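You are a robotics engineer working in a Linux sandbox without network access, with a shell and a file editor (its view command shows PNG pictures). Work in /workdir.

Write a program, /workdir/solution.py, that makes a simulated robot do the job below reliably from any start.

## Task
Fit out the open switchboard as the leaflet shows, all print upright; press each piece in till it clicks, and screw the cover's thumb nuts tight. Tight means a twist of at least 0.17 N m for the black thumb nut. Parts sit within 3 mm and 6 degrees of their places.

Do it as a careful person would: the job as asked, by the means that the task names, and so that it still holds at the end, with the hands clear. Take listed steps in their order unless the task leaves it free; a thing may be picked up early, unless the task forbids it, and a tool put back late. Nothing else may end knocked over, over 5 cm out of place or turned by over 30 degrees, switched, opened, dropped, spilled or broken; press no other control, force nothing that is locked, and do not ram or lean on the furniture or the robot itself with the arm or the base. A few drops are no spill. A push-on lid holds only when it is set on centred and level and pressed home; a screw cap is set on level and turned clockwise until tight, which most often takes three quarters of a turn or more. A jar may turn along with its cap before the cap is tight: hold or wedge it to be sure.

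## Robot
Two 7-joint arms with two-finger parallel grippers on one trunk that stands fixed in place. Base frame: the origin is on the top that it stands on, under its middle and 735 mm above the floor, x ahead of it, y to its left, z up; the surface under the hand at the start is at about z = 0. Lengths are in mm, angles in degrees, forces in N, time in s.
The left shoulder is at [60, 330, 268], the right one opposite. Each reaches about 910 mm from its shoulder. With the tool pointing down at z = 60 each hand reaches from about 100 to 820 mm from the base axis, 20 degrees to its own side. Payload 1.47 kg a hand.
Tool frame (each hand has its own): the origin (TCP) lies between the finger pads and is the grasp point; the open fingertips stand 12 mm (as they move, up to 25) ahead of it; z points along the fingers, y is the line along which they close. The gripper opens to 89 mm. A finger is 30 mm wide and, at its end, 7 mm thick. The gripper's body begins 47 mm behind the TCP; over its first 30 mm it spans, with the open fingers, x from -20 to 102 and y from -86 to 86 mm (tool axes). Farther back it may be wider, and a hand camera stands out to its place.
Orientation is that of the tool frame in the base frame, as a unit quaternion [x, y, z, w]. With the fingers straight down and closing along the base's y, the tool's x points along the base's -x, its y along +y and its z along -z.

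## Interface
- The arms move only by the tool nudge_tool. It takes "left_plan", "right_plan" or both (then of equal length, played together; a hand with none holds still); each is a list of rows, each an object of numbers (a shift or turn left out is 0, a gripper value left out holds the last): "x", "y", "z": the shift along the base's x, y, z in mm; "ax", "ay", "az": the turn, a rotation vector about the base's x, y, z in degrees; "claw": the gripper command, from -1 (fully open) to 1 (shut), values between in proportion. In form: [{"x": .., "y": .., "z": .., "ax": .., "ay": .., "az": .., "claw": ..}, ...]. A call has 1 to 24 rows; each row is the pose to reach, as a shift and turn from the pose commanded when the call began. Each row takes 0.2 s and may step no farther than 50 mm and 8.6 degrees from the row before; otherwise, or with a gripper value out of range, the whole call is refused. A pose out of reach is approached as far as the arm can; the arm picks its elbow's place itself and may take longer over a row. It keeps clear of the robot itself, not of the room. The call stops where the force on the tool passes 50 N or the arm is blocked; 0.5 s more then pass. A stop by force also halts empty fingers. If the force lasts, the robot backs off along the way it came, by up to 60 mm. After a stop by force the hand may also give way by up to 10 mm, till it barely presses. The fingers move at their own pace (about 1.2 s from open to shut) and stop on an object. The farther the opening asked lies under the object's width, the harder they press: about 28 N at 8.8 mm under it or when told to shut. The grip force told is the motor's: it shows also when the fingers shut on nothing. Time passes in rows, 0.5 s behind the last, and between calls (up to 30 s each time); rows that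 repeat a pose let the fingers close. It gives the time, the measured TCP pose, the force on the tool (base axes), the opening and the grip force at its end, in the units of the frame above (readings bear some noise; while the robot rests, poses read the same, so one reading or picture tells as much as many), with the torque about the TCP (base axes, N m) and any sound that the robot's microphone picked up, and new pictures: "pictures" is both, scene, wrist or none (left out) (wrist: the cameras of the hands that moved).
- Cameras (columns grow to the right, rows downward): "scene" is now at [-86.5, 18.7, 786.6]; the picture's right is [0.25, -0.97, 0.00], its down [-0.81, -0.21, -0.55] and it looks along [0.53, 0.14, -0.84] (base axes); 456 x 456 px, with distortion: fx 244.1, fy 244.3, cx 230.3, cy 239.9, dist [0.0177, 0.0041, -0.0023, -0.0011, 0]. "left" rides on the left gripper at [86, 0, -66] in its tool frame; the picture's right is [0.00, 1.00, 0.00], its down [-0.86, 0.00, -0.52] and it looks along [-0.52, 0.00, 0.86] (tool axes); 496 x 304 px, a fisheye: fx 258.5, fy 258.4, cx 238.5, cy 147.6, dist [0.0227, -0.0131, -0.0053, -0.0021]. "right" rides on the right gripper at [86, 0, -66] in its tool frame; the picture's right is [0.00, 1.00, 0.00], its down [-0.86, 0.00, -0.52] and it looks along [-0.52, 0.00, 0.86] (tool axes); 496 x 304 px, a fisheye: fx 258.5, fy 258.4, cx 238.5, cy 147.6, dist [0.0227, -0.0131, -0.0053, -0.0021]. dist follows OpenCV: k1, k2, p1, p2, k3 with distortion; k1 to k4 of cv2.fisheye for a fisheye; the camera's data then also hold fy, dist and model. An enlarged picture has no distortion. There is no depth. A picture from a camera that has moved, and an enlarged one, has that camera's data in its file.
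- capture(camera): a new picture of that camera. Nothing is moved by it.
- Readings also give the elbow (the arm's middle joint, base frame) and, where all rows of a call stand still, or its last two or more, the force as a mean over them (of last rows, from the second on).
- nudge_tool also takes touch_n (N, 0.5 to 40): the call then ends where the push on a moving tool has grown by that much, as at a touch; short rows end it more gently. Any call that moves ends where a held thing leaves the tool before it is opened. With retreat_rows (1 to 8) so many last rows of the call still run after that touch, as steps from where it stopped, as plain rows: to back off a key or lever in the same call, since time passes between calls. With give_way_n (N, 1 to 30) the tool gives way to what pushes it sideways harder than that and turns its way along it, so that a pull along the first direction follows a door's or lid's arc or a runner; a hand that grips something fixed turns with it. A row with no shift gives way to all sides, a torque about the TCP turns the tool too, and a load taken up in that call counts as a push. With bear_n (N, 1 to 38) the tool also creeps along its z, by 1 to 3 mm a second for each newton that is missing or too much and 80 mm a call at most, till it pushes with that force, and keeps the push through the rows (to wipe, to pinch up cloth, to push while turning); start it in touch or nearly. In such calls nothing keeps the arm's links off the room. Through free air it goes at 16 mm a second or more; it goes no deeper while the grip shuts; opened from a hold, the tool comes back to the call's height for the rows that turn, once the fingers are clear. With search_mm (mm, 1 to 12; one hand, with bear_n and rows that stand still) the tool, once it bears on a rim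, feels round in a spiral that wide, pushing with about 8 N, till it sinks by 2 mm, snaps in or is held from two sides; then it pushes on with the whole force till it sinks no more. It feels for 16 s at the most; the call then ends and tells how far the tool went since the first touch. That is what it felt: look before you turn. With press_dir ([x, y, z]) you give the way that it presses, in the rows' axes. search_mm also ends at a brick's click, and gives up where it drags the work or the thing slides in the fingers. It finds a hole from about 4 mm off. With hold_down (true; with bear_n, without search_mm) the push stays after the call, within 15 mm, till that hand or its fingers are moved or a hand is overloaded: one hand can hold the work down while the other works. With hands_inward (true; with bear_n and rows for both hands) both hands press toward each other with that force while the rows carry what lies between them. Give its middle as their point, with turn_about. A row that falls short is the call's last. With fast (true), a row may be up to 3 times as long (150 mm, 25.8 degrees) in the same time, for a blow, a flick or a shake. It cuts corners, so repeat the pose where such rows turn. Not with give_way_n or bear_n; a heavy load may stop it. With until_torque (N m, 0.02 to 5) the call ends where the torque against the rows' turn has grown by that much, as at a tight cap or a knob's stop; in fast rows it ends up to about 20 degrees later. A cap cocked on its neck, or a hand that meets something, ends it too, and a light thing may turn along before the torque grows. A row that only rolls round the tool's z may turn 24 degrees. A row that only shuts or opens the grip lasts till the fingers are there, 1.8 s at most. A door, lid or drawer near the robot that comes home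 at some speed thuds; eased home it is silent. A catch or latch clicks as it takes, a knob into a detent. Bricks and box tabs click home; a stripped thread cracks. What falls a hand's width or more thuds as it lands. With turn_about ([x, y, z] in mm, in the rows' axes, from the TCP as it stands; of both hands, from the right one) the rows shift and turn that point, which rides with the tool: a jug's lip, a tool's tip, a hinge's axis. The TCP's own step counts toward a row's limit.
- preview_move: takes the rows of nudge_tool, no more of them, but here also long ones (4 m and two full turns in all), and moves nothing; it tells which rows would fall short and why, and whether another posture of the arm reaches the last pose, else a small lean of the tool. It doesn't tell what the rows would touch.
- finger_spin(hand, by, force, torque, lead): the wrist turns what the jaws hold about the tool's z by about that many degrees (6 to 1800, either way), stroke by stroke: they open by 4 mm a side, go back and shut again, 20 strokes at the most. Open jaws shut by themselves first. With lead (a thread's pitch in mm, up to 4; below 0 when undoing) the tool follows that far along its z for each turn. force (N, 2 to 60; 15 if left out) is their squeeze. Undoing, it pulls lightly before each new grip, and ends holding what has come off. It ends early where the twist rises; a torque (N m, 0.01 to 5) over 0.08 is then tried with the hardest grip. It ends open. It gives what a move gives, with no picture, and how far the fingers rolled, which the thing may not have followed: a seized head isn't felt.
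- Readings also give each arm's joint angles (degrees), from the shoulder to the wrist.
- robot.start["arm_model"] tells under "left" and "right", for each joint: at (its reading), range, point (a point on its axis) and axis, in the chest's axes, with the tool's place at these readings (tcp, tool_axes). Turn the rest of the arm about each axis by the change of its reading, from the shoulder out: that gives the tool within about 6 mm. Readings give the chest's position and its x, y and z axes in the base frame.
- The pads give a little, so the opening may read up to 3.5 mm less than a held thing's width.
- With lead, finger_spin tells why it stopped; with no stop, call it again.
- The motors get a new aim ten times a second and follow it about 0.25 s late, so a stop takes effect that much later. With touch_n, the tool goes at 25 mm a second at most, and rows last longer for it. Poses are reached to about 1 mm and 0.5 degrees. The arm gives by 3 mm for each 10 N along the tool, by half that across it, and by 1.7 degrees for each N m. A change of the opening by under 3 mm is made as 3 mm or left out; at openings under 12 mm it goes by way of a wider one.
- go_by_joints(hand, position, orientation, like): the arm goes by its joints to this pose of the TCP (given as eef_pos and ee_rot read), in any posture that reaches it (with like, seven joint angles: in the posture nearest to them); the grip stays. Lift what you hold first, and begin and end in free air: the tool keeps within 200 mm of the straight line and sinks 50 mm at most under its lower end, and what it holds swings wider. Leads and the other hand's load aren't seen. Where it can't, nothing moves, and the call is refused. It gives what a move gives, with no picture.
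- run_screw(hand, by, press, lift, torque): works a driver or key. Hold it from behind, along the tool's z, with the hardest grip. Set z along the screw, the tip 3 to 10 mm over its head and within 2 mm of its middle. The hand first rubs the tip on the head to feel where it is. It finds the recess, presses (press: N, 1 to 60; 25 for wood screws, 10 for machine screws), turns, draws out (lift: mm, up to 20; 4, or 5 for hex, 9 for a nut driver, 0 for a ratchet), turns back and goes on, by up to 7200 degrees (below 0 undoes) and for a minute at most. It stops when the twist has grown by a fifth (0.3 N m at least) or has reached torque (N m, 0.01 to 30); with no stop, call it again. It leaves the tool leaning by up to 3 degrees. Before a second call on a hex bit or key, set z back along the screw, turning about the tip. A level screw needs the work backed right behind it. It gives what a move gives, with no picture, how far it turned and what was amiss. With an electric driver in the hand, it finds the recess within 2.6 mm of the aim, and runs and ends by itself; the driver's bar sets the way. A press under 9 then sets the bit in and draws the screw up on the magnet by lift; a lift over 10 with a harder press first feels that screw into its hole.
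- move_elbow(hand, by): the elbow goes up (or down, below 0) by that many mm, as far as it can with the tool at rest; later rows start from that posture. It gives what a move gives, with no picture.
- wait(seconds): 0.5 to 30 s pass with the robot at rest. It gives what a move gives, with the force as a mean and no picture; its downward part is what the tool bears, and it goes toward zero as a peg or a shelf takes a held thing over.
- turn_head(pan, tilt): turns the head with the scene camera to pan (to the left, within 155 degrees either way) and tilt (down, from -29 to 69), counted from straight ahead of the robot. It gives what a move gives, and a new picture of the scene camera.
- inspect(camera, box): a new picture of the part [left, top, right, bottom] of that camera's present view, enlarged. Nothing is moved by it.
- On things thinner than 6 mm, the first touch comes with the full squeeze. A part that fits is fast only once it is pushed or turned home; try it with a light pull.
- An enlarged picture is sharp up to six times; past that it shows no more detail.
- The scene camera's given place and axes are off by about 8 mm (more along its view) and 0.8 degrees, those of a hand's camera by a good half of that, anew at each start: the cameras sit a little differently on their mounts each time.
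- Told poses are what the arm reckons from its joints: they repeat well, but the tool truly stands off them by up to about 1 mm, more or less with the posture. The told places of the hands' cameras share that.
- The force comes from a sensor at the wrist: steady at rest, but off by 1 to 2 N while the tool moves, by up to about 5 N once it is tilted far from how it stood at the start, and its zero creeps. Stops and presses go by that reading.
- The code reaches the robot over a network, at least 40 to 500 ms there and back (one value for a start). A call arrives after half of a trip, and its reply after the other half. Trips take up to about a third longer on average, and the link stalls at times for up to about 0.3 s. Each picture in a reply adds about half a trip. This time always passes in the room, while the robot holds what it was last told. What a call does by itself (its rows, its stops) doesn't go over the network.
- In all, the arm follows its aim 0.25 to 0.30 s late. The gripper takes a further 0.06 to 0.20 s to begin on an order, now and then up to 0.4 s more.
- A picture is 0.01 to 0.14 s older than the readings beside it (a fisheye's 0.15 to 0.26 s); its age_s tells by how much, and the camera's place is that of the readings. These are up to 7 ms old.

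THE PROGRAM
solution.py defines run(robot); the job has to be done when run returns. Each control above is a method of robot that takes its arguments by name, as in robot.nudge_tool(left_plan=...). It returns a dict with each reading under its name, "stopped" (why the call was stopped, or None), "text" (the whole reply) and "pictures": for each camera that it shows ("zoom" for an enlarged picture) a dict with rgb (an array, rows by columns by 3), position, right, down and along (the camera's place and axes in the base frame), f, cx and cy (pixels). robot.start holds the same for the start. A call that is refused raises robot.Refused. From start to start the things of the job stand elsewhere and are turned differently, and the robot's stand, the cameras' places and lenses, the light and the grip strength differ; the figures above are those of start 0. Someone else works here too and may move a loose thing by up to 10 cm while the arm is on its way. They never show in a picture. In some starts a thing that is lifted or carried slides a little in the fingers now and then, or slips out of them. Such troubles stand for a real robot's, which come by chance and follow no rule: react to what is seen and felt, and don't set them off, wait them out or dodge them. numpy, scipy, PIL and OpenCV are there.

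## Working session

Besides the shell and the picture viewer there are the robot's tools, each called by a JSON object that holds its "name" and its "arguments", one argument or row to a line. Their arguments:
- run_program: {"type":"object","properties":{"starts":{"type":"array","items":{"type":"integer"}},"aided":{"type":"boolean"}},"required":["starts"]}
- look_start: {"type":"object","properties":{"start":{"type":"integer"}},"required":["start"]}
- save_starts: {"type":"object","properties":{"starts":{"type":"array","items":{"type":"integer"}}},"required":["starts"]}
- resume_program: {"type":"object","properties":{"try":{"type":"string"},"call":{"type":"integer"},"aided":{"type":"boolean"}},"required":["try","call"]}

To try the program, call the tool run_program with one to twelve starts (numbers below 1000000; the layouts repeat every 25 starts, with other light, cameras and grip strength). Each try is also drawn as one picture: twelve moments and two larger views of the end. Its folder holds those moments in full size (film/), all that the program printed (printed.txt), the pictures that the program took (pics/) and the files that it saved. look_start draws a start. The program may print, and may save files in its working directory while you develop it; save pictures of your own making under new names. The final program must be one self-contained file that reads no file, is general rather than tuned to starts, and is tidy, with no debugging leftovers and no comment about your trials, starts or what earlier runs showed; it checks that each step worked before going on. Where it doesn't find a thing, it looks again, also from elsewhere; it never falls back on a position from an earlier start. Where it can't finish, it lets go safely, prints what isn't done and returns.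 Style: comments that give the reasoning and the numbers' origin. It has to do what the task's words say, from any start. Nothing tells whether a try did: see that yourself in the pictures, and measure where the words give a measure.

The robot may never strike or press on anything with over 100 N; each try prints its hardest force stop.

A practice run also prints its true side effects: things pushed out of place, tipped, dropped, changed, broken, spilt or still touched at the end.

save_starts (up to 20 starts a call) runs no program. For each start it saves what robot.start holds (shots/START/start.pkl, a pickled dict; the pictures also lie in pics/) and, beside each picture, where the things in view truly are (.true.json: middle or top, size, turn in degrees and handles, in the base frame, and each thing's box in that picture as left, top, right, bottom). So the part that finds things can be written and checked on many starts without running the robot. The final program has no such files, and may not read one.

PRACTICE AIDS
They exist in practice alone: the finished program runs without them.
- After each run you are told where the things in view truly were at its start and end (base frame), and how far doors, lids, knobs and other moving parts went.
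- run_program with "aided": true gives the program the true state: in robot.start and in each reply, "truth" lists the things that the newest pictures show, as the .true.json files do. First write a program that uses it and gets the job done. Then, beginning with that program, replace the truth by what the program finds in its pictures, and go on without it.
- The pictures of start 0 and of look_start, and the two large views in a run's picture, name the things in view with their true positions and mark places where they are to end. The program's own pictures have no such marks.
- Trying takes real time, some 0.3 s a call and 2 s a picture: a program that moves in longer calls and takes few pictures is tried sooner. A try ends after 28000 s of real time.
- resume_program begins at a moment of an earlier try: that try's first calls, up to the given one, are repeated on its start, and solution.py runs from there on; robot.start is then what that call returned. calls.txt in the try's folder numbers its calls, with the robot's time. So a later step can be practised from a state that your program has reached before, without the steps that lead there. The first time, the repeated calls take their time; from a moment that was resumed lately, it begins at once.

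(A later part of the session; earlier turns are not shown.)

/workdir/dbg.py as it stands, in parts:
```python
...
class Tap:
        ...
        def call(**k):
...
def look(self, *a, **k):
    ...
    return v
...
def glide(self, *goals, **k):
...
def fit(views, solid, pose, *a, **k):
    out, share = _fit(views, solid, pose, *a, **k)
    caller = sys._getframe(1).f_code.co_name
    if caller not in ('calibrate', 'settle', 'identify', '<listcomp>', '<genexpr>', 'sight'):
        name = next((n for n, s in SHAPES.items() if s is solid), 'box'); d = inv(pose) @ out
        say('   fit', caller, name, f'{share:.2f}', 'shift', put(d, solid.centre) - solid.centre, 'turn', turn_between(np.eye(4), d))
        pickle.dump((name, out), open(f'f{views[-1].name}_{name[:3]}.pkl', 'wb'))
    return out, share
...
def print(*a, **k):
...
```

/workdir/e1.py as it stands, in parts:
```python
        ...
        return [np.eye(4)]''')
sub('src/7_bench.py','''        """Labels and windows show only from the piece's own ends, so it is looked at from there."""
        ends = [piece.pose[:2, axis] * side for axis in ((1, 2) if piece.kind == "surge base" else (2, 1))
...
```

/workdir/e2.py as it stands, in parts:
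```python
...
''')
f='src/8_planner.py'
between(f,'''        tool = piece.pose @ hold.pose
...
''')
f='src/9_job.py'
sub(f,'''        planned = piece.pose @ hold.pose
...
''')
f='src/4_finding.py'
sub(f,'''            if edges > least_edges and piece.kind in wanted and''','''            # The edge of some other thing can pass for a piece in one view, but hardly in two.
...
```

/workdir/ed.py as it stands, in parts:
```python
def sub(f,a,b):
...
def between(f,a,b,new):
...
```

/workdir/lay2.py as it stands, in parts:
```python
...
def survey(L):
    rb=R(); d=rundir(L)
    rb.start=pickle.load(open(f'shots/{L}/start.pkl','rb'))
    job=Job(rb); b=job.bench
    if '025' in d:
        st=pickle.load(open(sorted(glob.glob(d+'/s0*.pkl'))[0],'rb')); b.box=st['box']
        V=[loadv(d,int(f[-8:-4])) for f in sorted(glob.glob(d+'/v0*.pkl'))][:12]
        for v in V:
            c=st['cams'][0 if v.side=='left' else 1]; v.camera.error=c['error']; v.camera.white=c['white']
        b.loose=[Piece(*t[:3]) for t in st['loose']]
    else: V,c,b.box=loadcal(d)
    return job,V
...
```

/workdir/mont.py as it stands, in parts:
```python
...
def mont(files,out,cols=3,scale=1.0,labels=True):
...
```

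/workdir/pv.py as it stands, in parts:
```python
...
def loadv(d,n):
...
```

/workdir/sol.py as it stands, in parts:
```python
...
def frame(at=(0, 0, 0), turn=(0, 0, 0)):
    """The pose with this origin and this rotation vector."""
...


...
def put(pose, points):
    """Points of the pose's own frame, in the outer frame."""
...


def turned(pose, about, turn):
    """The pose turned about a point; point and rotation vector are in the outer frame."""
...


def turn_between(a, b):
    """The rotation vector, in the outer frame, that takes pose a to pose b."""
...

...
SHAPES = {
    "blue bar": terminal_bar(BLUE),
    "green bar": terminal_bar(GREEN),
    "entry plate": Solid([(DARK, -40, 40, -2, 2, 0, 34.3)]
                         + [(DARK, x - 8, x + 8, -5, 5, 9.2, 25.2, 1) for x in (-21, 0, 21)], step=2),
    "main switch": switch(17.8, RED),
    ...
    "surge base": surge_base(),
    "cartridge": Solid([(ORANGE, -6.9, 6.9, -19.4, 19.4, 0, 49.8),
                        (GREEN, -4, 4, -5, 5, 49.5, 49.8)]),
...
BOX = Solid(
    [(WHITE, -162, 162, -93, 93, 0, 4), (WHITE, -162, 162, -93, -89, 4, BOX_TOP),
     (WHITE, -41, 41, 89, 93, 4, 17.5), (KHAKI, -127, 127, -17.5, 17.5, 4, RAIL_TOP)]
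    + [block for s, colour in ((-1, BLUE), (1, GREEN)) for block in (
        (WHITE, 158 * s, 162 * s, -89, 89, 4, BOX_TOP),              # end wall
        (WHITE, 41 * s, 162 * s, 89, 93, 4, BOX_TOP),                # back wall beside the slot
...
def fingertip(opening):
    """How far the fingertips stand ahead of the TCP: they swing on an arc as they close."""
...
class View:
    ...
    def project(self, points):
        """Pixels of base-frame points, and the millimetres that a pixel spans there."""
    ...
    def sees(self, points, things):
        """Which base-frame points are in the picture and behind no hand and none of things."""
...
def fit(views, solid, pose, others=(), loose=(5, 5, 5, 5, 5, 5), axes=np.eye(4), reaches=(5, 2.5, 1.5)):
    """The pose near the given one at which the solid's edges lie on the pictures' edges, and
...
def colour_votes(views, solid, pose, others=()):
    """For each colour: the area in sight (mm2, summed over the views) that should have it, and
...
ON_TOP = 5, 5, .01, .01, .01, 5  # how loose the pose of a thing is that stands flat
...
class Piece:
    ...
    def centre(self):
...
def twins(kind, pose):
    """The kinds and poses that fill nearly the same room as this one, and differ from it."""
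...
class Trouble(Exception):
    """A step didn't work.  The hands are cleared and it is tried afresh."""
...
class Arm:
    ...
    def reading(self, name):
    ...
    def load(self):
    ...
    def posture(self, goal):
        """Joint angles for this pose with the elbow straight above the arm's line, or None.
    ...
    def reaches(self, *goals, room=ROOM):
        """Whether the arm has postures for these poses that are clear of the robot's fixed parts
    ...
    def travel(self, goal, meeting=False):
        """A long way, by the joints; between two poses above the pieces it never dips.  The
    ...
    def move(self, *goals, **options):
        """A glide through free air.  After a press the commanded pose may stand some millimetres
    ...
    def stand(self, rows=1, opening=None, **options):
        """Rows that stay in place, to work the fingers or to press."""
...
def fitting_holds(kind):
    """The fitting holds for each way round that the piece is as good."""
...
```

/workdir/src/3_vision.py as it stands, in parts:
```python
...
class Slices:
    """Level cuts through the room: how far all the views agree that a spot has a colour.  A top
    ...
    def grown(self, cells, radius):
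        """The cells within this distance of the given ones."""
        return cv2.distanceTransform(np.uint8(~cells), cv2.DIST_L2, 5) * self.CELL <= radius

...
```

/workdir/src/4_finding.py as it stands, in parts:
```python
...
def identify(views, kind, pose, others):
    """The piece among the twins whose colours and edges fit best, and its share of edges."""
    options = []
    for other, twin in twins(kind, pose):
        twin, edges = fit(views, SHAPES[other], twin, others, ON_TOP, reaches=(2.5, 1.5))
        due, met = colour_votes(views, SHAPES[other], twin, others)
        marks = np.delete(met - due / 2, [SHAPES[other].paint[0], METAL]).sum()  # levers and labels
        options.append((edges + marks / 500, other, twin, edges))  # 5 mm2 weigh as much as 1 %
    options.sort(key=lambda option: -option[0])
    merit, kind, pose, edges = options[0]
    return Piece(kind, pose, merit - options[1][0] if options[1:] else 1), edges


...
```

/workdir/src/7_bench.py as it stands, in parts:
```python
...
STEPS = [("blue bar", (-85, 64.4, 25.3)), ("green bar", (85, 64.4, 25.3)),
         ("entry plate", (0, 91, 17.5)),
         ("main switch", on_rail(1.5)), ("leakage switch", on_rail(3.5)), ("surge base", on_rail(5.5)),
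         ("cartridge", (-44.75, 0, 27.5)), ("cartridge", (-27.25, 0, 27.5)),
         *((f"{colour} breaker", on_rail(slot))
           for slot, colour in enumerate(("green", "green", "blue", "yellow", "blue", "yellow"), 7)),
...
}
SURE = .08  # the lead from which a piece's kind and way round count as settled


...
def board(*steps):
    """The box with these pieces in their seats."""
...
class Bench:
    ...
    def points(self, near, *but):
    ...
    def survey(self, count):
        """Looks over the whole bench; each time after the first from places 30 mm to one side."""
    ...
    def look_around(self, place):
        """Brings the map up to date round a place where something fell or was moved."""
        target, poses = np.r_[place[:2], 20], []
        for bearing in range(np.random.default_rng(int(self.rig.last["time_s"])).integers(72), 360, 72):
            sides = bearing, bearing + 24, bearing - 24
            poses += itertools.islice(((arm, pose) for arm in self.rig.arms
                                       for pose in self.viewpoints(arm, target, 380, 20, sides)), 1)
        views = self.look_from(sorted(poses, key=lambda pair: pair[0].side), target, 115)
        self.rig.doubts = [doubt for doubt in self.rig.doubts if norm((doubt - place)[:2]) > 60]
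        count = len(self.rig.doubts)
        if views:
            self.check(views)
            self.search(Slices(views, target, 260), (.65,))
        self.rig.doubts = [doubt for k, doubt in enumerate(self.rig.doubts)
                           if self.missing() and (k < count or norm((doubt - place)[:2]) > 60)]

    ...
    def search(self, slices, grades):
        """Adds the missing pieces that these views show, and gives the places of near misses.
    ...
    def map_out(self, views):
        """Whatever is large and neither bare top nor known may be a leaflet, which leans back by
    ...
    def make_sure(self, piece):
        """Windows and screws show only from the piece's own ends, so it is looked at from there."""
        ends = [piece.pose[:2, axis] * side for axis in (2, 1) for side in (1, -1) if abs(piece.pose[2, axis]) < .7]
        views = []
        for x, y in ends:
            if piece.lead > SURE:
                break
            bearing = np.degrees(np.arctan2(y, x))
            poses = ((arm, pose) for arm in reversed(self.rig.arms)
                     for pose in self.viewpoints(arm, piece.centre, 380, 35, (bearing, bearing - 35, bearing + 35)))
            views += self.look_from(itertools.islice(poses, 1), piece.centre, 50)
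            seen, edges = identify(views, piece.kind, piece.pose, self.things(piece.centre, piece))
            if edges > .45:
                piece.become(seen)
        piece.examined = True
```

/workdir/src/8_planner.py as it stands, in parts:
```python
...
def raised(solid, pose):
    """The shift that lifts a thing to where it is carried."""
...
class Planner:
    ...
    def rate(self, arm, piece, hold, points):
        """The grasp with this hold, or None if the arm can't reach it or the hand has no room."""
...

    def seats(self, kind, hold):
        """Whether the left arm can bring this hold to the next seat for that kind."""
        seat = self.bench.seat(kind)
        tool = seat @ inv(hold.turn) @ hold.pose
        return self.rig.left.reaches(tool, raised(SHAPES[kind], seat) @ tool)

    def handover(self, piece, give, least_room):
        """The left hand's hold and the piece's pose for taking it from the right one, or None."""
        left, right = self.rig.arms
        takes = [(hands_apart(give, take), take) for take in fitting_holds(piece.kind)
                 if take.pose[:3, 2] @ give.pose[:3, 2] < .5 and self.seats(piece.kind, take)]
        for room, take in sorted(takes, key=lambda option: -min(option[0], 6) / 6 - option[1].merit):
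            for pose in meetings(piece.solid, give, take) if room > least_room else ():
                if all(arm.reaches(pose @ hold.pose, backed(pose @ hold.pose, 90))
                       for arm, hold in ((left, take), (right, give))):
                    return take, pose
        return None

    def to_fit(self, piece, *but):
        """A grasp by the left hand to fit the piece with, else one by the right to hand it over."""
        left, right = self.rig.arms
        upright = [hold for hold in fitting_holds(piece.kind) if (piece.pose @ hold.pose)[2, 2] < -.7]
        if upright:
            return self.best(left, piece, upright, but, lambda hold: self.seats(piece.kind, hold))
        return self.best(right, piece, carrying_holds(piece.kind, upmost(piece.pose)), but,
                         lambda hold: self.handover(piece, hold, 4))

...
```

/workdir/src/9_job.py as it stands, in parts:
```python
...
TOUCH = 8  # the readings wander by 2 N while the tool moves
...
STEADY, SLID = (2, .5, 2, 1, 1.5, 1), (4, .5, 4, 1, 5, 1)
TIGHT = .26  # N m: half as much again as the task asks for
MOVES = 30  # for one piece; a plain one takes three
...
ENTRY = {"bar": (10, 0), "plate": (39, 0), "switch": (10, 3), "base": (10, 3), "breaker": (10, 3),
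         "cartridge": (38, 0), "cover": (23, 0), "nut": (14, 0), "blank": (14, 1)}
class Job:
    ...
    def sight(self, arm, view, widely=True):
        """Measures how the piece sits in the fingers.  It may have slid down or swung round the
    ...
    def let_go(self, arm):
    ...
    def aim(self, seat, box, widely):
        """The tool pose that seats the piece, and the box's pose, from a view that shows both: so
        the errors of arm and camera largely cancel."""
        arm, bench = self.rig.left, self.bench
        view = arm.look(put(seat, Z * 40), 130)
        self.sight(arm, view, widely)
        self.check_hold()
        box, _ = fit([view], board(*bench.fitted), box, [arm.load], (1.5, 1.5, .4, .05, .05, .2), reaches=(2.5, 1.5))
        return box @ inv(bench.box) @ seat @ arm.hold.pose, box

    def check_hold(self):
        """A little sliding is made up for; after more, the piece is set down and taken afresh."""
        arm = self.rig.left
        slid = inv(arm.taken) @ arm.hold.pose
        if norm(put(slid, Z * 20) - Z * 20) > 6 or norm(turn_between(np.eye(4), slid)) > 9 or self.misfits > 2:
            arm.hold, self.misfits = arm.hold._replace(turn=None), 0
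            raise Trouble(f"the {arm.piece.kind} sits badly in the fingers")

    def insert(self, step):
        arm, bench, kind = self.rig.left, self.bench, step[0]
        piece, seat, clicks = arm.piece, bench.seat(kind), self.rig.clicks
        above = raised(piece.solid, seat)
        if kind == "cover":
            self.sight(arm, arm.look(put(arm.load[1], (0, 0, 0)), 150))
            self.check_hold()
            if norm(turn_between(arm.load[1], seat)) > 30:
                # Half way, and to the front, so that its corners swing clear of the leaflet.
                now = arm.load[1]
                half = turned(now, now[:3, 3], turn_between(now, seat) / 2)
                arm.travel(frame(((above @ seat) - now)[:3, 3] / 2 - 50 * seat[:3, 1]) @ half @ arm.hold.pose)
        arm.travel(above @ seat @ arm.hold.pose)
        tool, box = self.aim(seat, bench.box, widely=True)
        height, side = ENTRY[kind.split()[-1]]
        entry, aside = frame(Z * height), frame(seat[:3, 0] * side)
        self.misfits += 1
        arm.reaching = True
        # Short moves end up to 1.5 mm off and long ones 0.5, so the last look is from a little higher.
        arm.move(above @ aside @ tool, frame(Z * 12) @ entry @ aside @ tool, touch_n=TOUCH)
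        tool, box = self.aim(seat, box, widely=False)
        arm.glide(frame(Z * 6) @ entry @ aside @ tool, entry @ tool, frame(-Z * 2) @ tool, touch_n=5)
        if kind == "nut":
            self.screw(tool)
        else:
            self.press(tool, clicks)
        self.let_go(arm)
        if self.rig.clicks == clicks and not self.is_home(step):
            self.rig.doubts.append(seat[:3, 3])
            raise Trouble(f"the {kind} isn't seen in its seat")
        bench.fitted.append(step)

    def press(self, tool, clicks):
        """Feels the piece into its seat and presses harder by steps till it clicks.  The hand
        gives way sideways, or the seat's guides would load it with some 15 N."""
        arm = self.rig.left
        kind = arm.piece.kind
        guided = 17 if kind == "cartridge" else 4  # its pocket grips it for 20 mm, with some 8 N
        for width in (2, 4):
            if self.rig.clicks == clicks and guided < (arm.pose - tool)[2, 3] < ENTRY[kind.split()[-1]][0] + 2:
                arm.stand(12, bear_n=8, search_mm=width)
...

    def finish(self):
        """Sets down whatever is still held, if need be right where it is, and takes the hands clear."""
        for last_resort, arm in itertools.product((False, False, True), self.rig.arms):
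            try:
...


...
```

View /workdir/v/a.png

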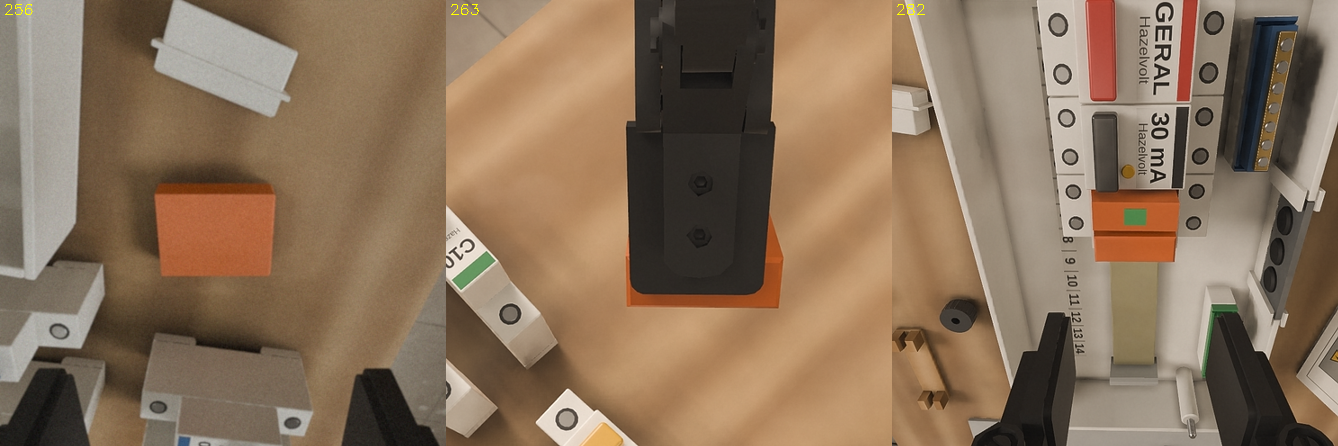

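```bash
cd /workdir; grep -h -B3 "'pop'" runs/026*/log.txt runs/024*/printed.txt | cut -c1-220; cat > t28.py <<'P'
import sys,pickle,glob,numpy as np,cv2,mont
from sol import *
from pv import loadv
np.set_printoptions(precision=2,suppress=True,linewidth=200)
d='runs/026_start34'
st=pickle.load(open(sorted(glob.glob(d+'/s0*.pkl'))[0],'rb'))
loose=[Piece(*t[:3]) for t in st['loose']]
p=min((q for q in loose if q.kind=='cartridge'),key=lambda q:norm(q.centre[:2]-(514,151)))
others=[(BOX,st['box'])]+[q.body for q in loose if q is not p]
ims=[]
for f in sorted(glob.glob(d+'/v0*.pkl'))[:13]:
    v=loadv(d,int(f[-8:-4])); cam=st['cams'][0 if v.side=='left' else 1]; v.camera.error=cam['error']; v.camera.white=cam['white']
    if not v.sees(np.array([p.centre+Z*5]),[]).any(): continue
    out=[]
    for k,t in twins(p.kind,p.pose):
        due,met=colour_votes([v],SHAPES[k],t,others); out.append((int(due[GREEN]),int(met[GREEN]),round(float(fit([v],SHAPES[k],t,others,ON_TOP,reaches=(2.5,1.5))[1]),2)))
    print(v.name,v.side,out)
    c=v.project([p.centre])[0][0].astype(int); r=int(45/v.project([p.centre])[1][0])
    im=cv2.getRectSubPix(v.rgb[:,:,::-1].copy(),(2*r,2*r),tuple(map(float,c))); im=cv2.resize(im,(250,250),interpolation=cv2.INTER_CUBIC); cv2.putText(im,v.name,(3,14),0,.5,(0,255,255),1); ims.append(im)
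for n in (269,246): 
    try: ims.append(cv2.resize(loadv(d,n).rgb[:,:,::-1],(250,250),interpolation=cv2.INTER_AREA))
    except Exception as e: print(e)
mont.mont(ims,'v/a.png',5)
P
python3 t28.py; grep -n "INSERT cartridge" runs/026_start34/log.txt
```

```text
[416]   t935 nudge_ l {'bear_n': 8, 'search_mm': 2} [495.4 354.8  94. ] [-19.2   0.9  94. ] F [-0.2, 0.7, 0.7] o 38.5 g 28.4 stopped in row 12 (left hand): it sank and bears again, or is held from two sides; the commande
[417]   t939 nudge_ l {'bear_n': 8, 'search_mm': 4} [495.  354.9  92.9] [-19.4   1.3  92.9] F [0.1, 0.6, 0.9] o 38.5 g 28.3 stopped in row 12 (left hand): it sank and bears again, or is held from two sides; the commanded
[417] TROUBLE At the cartridge: the cartridge has met something on its way in.
[418]   t940 nudge_ l  [494.3 354.3 161. ] [-20.3   1.3 161. ] F [-0.2, 0.3, 0.2] o 38.5 g 28.1  {'heard': 'pop'}
0006 left [(0, 0, 0.82), (10, 0, 0.8)]
0010 left [(0, 0, 0.89), (32, 10, 0.85)]
0012 left [(0, 0, 0.9), (14, 0, 0.87)]
0014 left [(0, 0, 0.82), (0, 0, 0.81)]
0017 left [(0, 0, 0.79), (0, 0, 0.79)]
0028 right [(0, 0, 0.97), (0, 0, 0.97)]
[Errno 2] No such file or directory: 'runs/026_start34/v0246.pkl'
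284:[241] INSERT cartridge real 817 cpu 35
318:[267] INSERT cartridge real 914 cpu 36
```

View /workdir/v/a.png

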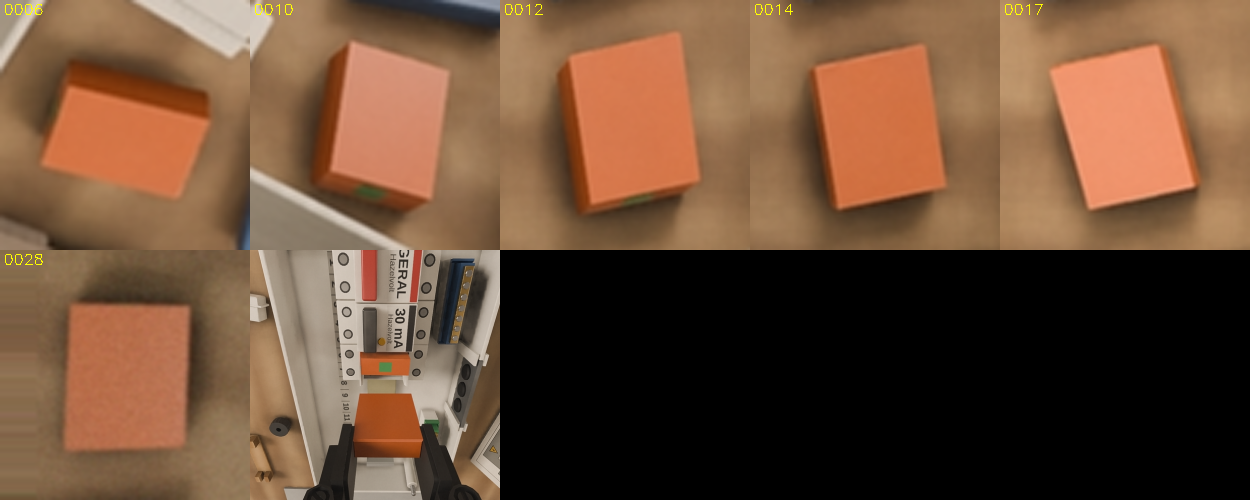

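```bash
cd /workdir; grep -h " sure " runs/026*/log.txt runs/024*/printed.txt | sed 's/\[[0-9]*\] sure //' | sort | tr '\n' ';'; echo; for d in runs/026* runs/024* runs/025*; do f=$d/log.txt; [ -f $f ] || f=$d/printed.txt; grep -m1 "search" $f | tr ';' '\n' | sed 's/.*missing \[[^]]*\]//; s/\[[^]]*\]//; s/  */ /g'; done | awk '{l=$NF; $NF=""; k=$0; gsub(/-/,"",k); gsub(/\[ /,"[",k); a[k]=a[k]" "l} END{for(k in a) print k":"a[k]}' | sort | cut -c1-330
```

```text
blank 0.09;blank 0.10;blank 0.11;blank 0.13;blank 0.13;blank 0.13;blank 0.15;blank 0.28;blue bar 0.07;blue bar 0.15;cartridge 0.00;cartridge 0.01;cartridge 0.12;cartridge 0.13;cartridge 0.13;cartridge 0.14;cartridge 0.14;cartridge 0.15;cartridge 0.15;cartridge 0.15;cartridge 0.15;cartridge 0.16;green bar 0.13;green bar 0.16;green bar 0.24;green bar 0.32;
blank [1 0 0] : 0.09 0.09 0.09 0.06 0.08 0.06 0.07 0.08 0.10 0.11 0.13 0.07 0.06 0.07 0.06 0.08 0.06 0.07 0.06 0.07 0.08 0.09 0.05 0.10 0.06 0.09 0.08 0.07 0.06 0.07 0.07 0.08 0.07 0.09 0.07 0.07 0.05 0.09 0.06 0.10
blue bar [0 1 0] : 0.05 0.18 0.09 0.12 0.13 0.05 0.08 0.14 0.16 0.08 0.11 0.05 0.07 0.09 0.13 0.09 0.01 0.19 0.19 0.08
blue breaker [0 0 1] : 0.71 1.17 0.57 1.40 0.89 2.11 0.83 1.79 0.46 2.18 0.89 1.81 0.75 1.47 0.83 1.17 0.89 1.83 0.65 1.77 0.69 1.37 0.93 1.80 0.66 1.88 0.75 1.77 0.73 1.40 0.78 1.12 0.75 1.72 0.65 2.63 0.88 1.52 0.68 1.61
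cartridge [0 0 1] : 0.10
cartridge [1 0 0] : 0.02 0.04 0.00 0.09 0.10 0.15 0.02 0.07 0.04 0.08 0.08 0.01 0.16 0.03 0.06 0.03 0.07 0.02 0.01 0.06 0.17 0.06 0.00 0.00 0.08 0.02 0.02 0.07 0.11 0.01 0.02 0.03 0.06 0.03 0.06 0.01 0.09 0.03 0.02
cover [0 0 1] : 1.45 1.47 1.25 1.22 1.11 1.09 0.74 0.91 1.06 0.90 1.03 0.89 1.26 1.17 1.02 0.78 0.80 0.74 1.20 0.94
entry plate [0 0 1] : 1.00 1.00 1.00 1.00 1.00 1.00 1.00 1.00 1.00 1.00 1.00 1.00 1.00 1.00 1.00 1.00 1.00 1.00 1.00 1.00
green bar [0 1 0] : 0.02 0.07 0.12 0.07 0.11 0.08 0.17 0.05 0.07 0.10 0.07 0.06 0.04 0.05 0.04 0.14 0.13 0.04 0.10 0.08
green breaker [0 0 1] : 0.62 1.30 0.71 2.62 1.35 0.74 0.73 1.11 0.68 1.45 0.74 1.17 0.72 1.29 0.67 1.01 0.77 1.23 0.73 1.24 0.48 1.36 0.94 1.93 1.06 1.29 0.70 0.73 2.66 1.37 0.76 1.55 0.69 1.25 0.78 2.43 0.72 2.46 0.71 1.41
leakage switch [0 0 1] : 2.34 1.51 1.96
leakage switch [1 0 0] : 0.77 0.98 0.10 0.37 0.17 0.34 0.44 0.53 0.61 0.11 0.15 0.56 0.31 0.63 0.30 0.90 0.38
main switch [0 0 1] : 2.84 3.25 1.49 2.99 2.73 3.22 3.12 1.58
main switch [1 0 0] : 0.33 0.37 1.02 1.00 1.41 0.41 0.89 0.36 0.88 0.64 0.41 0.53
nut [0 0 1] : 1.00 1.00 1.00 1.00 1.00 1.00 1.00 1.00 1.00 1.00 1.00 1.00 1.00 1.00 1.00 1.00 1.00 1.00 1.00 1.00 1.00 1.00 1.00 1.00 1.00 1.00 1.00 1.00 1.00 1.00 1.00 1.00 1.00 1.00 1.00 1.00 1.00 1.00 1.00 1.00
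surge base [0 0 1] : 1.00 1.00 1.00
surge base [1 0 0] : 1.00 1.00 1.00 1.00 0.19 0.26 0.10 0.14 1.00 1.00 1.00 1.00 1.00 1.00 1.00 1.00 1.00
yellow breaker [0 0 1] : 1.31 2.20 1.36 1.09 1.21 2.66 2.81 1.37 1.36 2.38 1.27 1.65 2.28 2.70 2.75 1.71 1.23 1.31 1.42 2.52 2.32 1.05 2.83 1.11 1.20 2.34 1.00 1.75 2.92 1.30 2.16 1.13 1.25 1.11 1.30 2.64 1.43 1.15 2.47 1.54
```

```bash
cd /workdir; grep -B3 " sure cartridge 0.0" runs/026*/log.txt runs/024*/printed.txt | cut -c1-150; cat > t29.py <<'P'
"""all make_sure views: evidence for the twins"""
import sys,pickle,glob,re,os,numpy as np,cv2,mont
from sol import *
from pv import loadv
np.set_printoptions(precision=2,suppress=True,linewidth=200)
kind=sys.argv[1]; ims=[]
for d in sorted(glob.glob('runs/02[46789]_*')):
    f=d+'/log.txt' if os.path.exists(d+'/log.txt') else d+'/printed.txt'
    for m in re.finditer(r'\[(\d+)\] sure ([a-z ]+) ([\d.]+)',open(f).read()):
        if kind not in m[2]: continue
        n=int(m[1]); n0=max(int(s[-8:-4]) for s in glob.glob(d+'/s0*.pkl') if int(s[-8:-4])<n)
        st=pickle.load(open(f'{d}/s{n:04d}.pkl','rb')); st0=pickle.load(open(f'{d}/s{n0:04d}.pkl','rb'))
        loose=[Piece(*t[:3]) for t in st['loose']]
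        p=next(q for q,a,b in zip(loose,st['loose'],st0['loose']) if a[3] and not b[3])
        others=[(BOX,st['box'])]+[q.body for q in loose if q is not p]
        for k in range(n0+1,n+1):
            if not os.path.exists(f'{d}/v{k:04d}.pkl'): continue
            v=loadv(d,k); out=[]
            for kk,t in twins(p.kind,p.pose):
                t,e=fit([v],SHAPES[kk],t,others,ON_TOP,reaches=(2.5,1.5)); due,met=colour_votes([v],SHAPES[kk],t,others); out.append((int(due[GREEN]),int(met[GREEN]),round(float(e),2)))
            print(len(ims),d[5:],k,v.side,m[3],out)
            im=cv2.resize(v.rgb[:,:,::-1],(200,200),interpolation=cv2.INTER_AREA); cv2.putText(im,str(len(ims)),(3,14),0,.5,(0,255,255),1); ims.append(im)
mont.mont(ims,'v/a.png',7)
P
python3 t29.py cartridge
```

```text
runs/024_start0/printed.txt-[297]   t640 go_by_ l  [454.9 474.7 381.9] [ 37.8 114.  381.9] F [0.2, 0.1, -0.2] o 47.7 g 0.0  
runs/024_start0/printed.txt-[298]   t643 go_by_ r  [532.1 231.3 256.3] [ -80.1 -112.5  256.3] F [1.5, -1.2, 1.0] o 58.7 g 0.1  
runs/024_start0/printed.txt-[300]   t647 go_by_ r  [660.9  25.5 271.4] [-135.  -349.   271.4] F [-0.6, 1.0, -0.2] o 58.7 g 0.1  
runs/024_start0/printed.txt:[301] sure cartridge 0.00
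--
runs/024_start0/printed.txt-[367]   t801 go_by_ r  [405.2  24.8 271.8] [-316.  -168.3  271.8] F [-0.2, 0.4, 0.1] o 58.7 g 0.1  
runs/024_start0/printed.txt-[369]   t807 go_by_ r  [316.  168.8 271.3] [-276.9   -3.5  271.3] F [-0.1, -0.3, 0.5] o 58.7 g 0.0  
runs/024_start0/printed.txt-[371]   t809 go_by_ r  [561.1  64.  256.9] [-178.2 -251.1  256.9] F [-0.6, 1.2, -0.2] o 58.7 g 0.0  
runs/024_start0/printed.txt:[372] sure cartridge 0.01
0 024_start0 227 right 0.16 [(41, 41, 0.9), (0, 0, 0.88)]
1 024_start0 229 right 0.16 [(0, 0, 0.87), (41, 0, 0.75)]
2 024_start0 296 right 0.00 [(41, 41, 0.9), (0, 0, 0.89)]
3 024_start0 299 right 0.00 [(21, 21, 0.9), (0, 0, 0.93)]
4 024_start0 301 right 0.00 [(0, 0, 0.97), (0, 0, 0.97)]
5 024_start0 366 right 0.01 [(32, 32, 0.87), (0, 0, 0.86)]
6 024_start0 368 right 0.01 [(0, 0, 0.87), (0, 0, 0.87)]
7 024_start0 370 right 0.01 [(0, 0, 0.94), (0, 0, 0.94)]
8 024_start0 372 right 0.01 [(0, 0, 0.97), (0, 0, 0.97)]
9 024_start2 261 right 0.13 [(0, 0, 0.86), (41, 0, 0.75)]
10 024_start7 268 right 0.13 [(0, 0, 0.88), (41, 0, 0.79)]
11 024_start7 326 left 0.14 [(42, 42, 0.91), (0, 0, 0.89)]
12 024_start7 328 right 0.14 [(0, 0, 0.86), (41, 0, 0.75)]
13 024_start8 186 right 0.14 [(0, 0, 0.88), (42, 0, 0.79)]
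14 024_start8 223 right 0.15 [(0, 0, 0.83), (42, 0, 0.73)]
15 026_start20 246 right 0.15 [(0, 0, 0.86), (42, 0, 0.75)]
16 026_start20 275 right 0.12 [(0, 0, 0.88), (33, 0, 0.8)]
17 026_start23 237 right 0.15 [(0, 0, 0.93), (42, 0, 0.82)]
18 026_start36 223 right 0.15 [(41, 41, 0.97), (0, 0, 0.97)]
19 026_start36 225 left 0.15 [(0, 0, 0.88), (42, 0, 0.78)]
```

View /workdir/v/a.png

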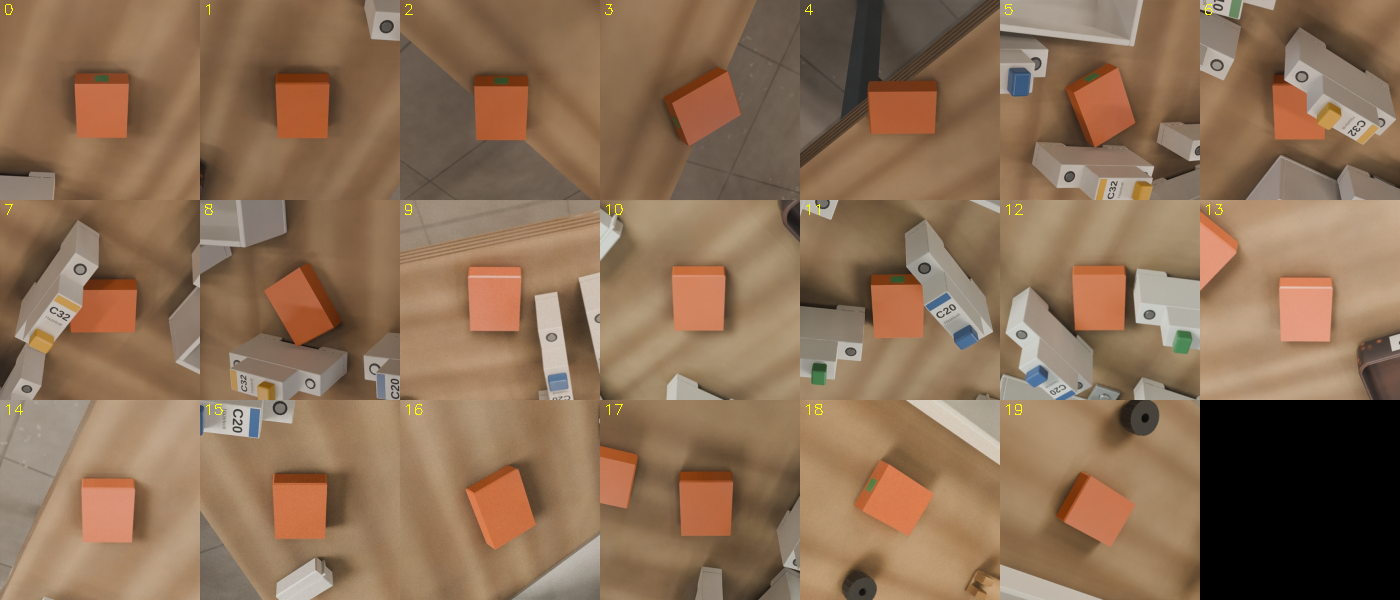

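```bash
cd /workdir; python3 - <<'P'
from ed import *
f='src/4_finding.py'
sub(f,'''        due, met = colour_votes(views, SHAPES[other], twin, others)
        marks = np.delete(met - due / 2, [SHAPES[other].paint[0], METAL]).sum()  # levers and labels
        options.append((edges + marks / 500, other, twin, edges))  # 5 mm2 weigh as much as 1 %
''','''        marks = 0  # levers, labels and windows count by their pixels: from afar they are blurred
        for view in views:
            due, met = colour_votes([view], SHAPES[other], twin, others)
            marks += np.delete(met - due / 2, [SHAPES[other].paint[0], METAL]).sum() / view.project(twin[:3, 3:].T)[1][0] ** 2
        options.append((edges + marks / 1000, other, twin, edges))  # ten pixels weigh as much as 1 % of the edges
''')
f='src/7_bench.py'
sub(f,'''SURE = .08  # the lead from which a piece's kind and way round count as settled
''','''SURE = .2  # the lead that settles a piece's kind and way round; half as much does from near
''')
sub(f,"            if piece.lead > SURE:\n","            if views and piece.lead > SURE / 2:\n")
sub(f,"self.search(Slices(views, target, 260), (.65,))","self.search(Slices(views, target, 260), (.65, .55))")
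f='src/3_vision.py'
sub(f,"return cv2.distanceTransform(np.uint8(~cells), cv2.DIST_L2, 5) * self.CELL <= radius","return cv2.distanceTransform(np.uint8(~cells), cv2.DIST_L2, 5) <= radius / self.CELL")
f='src/8_planner.py'
between(f,'    def seats(self','    def handover','''    def seats(self, kind, hold):
        """Whether the left arm can bring this hold to the next seat for that kind."""
        seat = self.bench.seat(kind)
        tool = seat @ inv(hold.turn) @ hold.pose
        return self.rig.left.reaches(tool, raised(SHAPES[kind], seat) @ tool)

    def route(self, kind, pose):
        """The piece's poses on its way from this one to above its seat.  A cover that has to turn
        stops half way, and to the front, so that its corners swing clear of the leaflet."""
        first, last = (raised(SHAPES[kind], end) @ end for end in (pose, self.bench.seat(kind)))
        turn = turn_between(first, last)
        if kind != "cover" or norm(turn) < 30:
            return [last]
        return [frame((last - first)[:3, 3] / 2 - 50 * last[:3, 1]) @ turned(first, first[:3, 3], turn / 2), last]

    def brings(self, piece, hold):
        """Whether the left arm can seat the piece without turning a cover the long way round."""
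        if piece.kind == "cover":
            postures = [self.rig.left.posture(pose @ hold.pose) for pose in [piece.pose] + self.route("cover", piece.pose)]
            if any(angles is None for angles in postures) or abs(np.diff(postures, axis=0)).max() > 150:
                return False
        return self.seats(piece.kind, hold)

''')
sub(f,"lambda hold: self.seats(piece.kind, hold))","lambda hold: self.brings(piece, hold))")
f='src/9_job.py'
between(f,'    def insert(self','    def finish','''    def insert(self, step):
        arm, bench, kind = self.rig.left, self.bench, step[0]
        piece, seat = arm.piece, bench.seat(kind)
        self.misfits += 1
        if kind == "cover":
            self.sight(arm, arm.look(arm.load[1][:3, 3], 150))
        self.check_hold()
        for pose in self.planner.route(kind, arm.load[1]):
            arm.travel(pose @ arm.hold.pose)
        tool, box = self.aim(seat, bench.box, widely=True)
        height, side = ENTRY[kind.split()[-1]]
        above, entry, aside = raised(piece.solid, seat), frame(Z * height), frame(seat[:3, 0] * side)
        arm.reaching = True
        # Short moves end up to 1.5 mm off and long ones 0.5, so the last look is from a little higher.
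        arm.move(above @ aside @ tool, frame(Z * 12) @ entry @ aside @ tool, touch_n=TOUCH)
        tool, box = self.aim(seat, box, widely=False)
        clicks = self.rig.clicks
        arm.glide(frame(Z * 6) @ entry @ aside @ tool, entry @ tool, frame(-Z * 2) @ tool, touch_n=5)
        proven = self.screw(tool) if kind == "nut" else self.press(tool, clicks)
        self.let_go(arm)
        if not proven and not self.is_home(kind, box):
            self.rig.doubts.append(seat[:3, 3])
            raise Trouble(f"the {kind} isn't seen in its seat")
        bench.fitted.append(step)

    def press(self, tool, clicks):
        """Feels the piece into its seat, presses harder by steps till it clicks, and tells if it
        did.  The hand gives way sideways, or the seat's guides would load it with some 15 N."""
        arm = self.rig.left
        kind = arm.piece.kind
        guided = 17 if kind == "cartridge" else 4  # its pocket grips it for 20 mm, with some 8 N
        for width in (2, 4):
            if self.rig.clicks == clicks and guided < (arm.pose - tool)[2, 3] < ENTRY[kind.split()[-1]][0] + 2:
                arm.stand(12, bear_n=8, search_mm=width)
        if self.rig.clicks == clicks and (arm.pose - tool)[2, 3] > guided:
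            raise Trouble(f"the {kind} has met something on its way in")
        latches = kind not in ("cover", "entry plate")
        for force in (10, 20, 30, 36) if latches else (10,):
            if self.rig.clicks == clicks:
                arm.stand(8, bear_n=force, give_way_n=2)
        arm.stand(8, bear_n=1, give_way_n=1)
        if latches and self.rig.clicks == clicks:
            # The click may have gone unheard.  If not, a pull stronger than any friction brings
            # the piece out, and it may be the wrong way round: it is set down and looked at again.
            here = arm.pose
            if not arm.glide(frame(Z * 10) @ here, touch_n=15, pace=2)["stopped"]:
                arm.hold, arm.piece.lead, arm.piece.examined = arm.hold._replace(turn=None), 0, False
                raise Trouble(f"the {kind} didn't click")
            arm.glide(here, touch_n=5)
        return self.rig.clicks > clicks

    def screw(self, tool):
        """Turns the nut till it is tight, and tells if that took the six turns of its whole way
        down the M6 stud.  A call makes two and a half."""
        arm, rolled = self.rig.left, 0
        if (arm.pose - tool)[2, 3] > 9:  # on the stud's tip it is 10.4 above its seat, and drops on by 4
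            arm.stand(12, bear_n=5, search_mm=3)
        if not 3 < (arm.pose - tool)[2, 3] < 9:
            raise Trouble("the nut has missed its stud")
        arm.stand(5, bear_n=3, give_way_n=2)
        arm.piece = None
        # The fingers follow the nut only a little: with their tips under 65 mm they would meet
        # the main switch's corner as they open.
        upper = frame(Z * (67.5 + fingertip(25) - tool[2, 3])) @ tool
        for _ in range(6):
            reply = self.rig.call("finger_spin", hand="left", by=1080, force=20, torque=TIGHT, lead=.25)
            rolled += reply["fingers rolled"]
            if "twist" in (reply["stopped"] or ""):
                return rolled > 5.5 * 360
            if abs(arm.reading("opening") - 36) > 4:
                arm.stand(opening=36)
            if norm((arm.pose - upper)[:3, 3]) > 1.5:
                arm.glide(frame((upper - arm.pose)[:3, 3]) @ arm.pose, touch_n=TOUCH)
        self.rig.doubts.append(tool[:3, 3])
        raise Trouble("the nut doesn't get tight")

    def is_home(self, kind, box):
        """Whether a picture shows the piece in its seat.  Its guides fix it sideways, so one view
        tells its height."""
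        solid, seat, others = SHAPES[kind], inv(self.bench.box) @ self.bench.seat(kind), board(*self.bench.fitted)
        view = self.rig.left.look(put(box @ seat, solid.centre), 130)
        box, _ = fit([view], others, box, [(solid, box @ seat)], BOX_LOOSE, reaches=(2.5, 1.5))
        pose, edges = fit([view], solid, box @ seat, [(others, box)], (.4, .4, 3, .5, .5, .5))
        return edges > .5 and (pose - box @ seat)[2, 3] < 3

''')
sub(f,"box, [arm.load], (1.5, 1.5, .4, .05, .05, .2), reaches=(2.5, 1.5))","box, [arm.load], BOX_LOOSE, reaches=(2.5, 1.5))")
sub(f,"TIGHT = .26","BOX_LOOSE = 1.5, 1.5, .4, .05, .05, .2  # how the box seems to shift with the arm's posture\nTIGHT = .26")
sub(f,"self.misfits > 2:","self.misfits > 3:")
sub('dbg.py',"'<genexpr>', 'sight')","'<genexpr>', 'sight', 'find_fallen')")
P
./build.sh; cat > t30.py <<'P'
from lay2 import *
for s in range(25):
    job,V=survey(s); b=job.bench; pl=job.planner
    b.loose=[Piece(k,p) for k,p in pickle.load(open(f'v/found{s}.pkl','rb')) if k in('cover','nut','blank')]
    b.map_out(V); b.fitted=STEPS[:14]; c=next(p for p in b.loose if p.kind=='cover'); L=job.rig.left
    out=[]
    for h in fitting_holds('cover'):
        q=[L.posture(p@h.pose) for p in [c.pose]+pl.route('cover',c.pose)]
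        g=pl.rate(L,c,h,b.points(c.centre,c))
        out.append(f"{'Y' if g and pl.brings(c,h) else 'n'}{[None if a is None else int(a[6]) for a in q]}")
    print(s,int(turn_between(np.eye(4),c.pose)[2]),' '.join(out),flush=True)
P
python3 t30.py
```

```text
0 135 n[None, -93, -128] n[None, 86, 51] Y[-67, -107, -150] Y[112, 72, 29]
1 135 n[None, -93, -128] n[None, 86, 51] Y[-66, -106, -150] Y[113, 73, 29]
2 127 n[None, -97, -128] n[None, 82, 51] Y[-74, -110, -150] Y[105, 69, 29]
3 137 n[None, -94, -128] n[None, 85, 51] Y[-67, -107, -150] Y[112, 72, 29]
4 131 n[None, -97, -129] n[None, 82, 50] Y[-74, -111, -150] Y[105, 68, 29]
5 138 n[None, -92, -128] n[None, 87, 51] Y[-63, -105, -150] Y[116, 74, 29]
6 133 n[None, -95, -128] n[None, 84, 51] Y[-71, -109, -150] Y[108, 70, 29]
7 134 n[None, -92, -128] n[None, 87, 51] Y[-63, -104, -150] Y[116, 75, 29]
8 134 n[None, -94, -128] n[None, 85, 51] Y[-67, -107, -150] Y[112, 72, 29]
9 132 n[None, -95, -129] n[None, 84, 50] Y[-71, -109, -150] Y[108, 70, 29]
10 134 n[None, -93, -128] n[None, 86, 51] Y[-65, -106, -150] Y[114, 73, 29]
11 134 n[None, -97, -128] n[None, 82, 51] Y[-74, -111, -150] Y[105, 68, 29]
12 135 n[None, -95, -128] n[None, 84, 51] Y[-70, -108, -150] Y[109, 71, 29]
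13 135 n[None, -92, -128] n[None, 87, 51] Y[-63, -104, -150] Y[116, 75, 29]
14 128 n[None, -94, -128] n[None, 85, 51] Y[-69, -107, -150] Y[110, 72, 29]
15 133 n[None, -99, -128] n[None, 80, 51] Y[-79, -113, -150] Y[100, 66, 29]
16 139 n[None, -94, -128] n[None, 85, 51] Y[-68, -108, -150] Y[111, 71, 29]
17 126 n[None, -97, -128] n[None, 82, 51] Y[-76, -111, -150] Y[103, 68, 29]
18 131 n[None, -95, -128] n[None, 84, 51] Y[-71, -109, -150] Y[108, 70, 29]
19 135 n[None, -96, -128] n[None, 83, 51] Y[-72, -110, -150] Y[107, 69, 29]
20 -44 n[114, None, -129] Y[-65, -3, 50] n[None, 166, -150] n[None, -13, 29]
21 135 n[None, -90, -128] n[None, 89, 51] Y[-60, -103, -150] Y[119, 76, 29]
22 133 n[None, -93, -128] n[None, 86, 51] Y[-65, -106, -150] Y[114, 73, 29]
23 -48 n[101, 169, -128] Y[-78, -10, 51] n[None, 161, -150] n[None, -18, 29]
24 138 n[None, -91, -128] n[None, 88, 51] Y[-62, -104, -150] Y[117, 75, 29]
```

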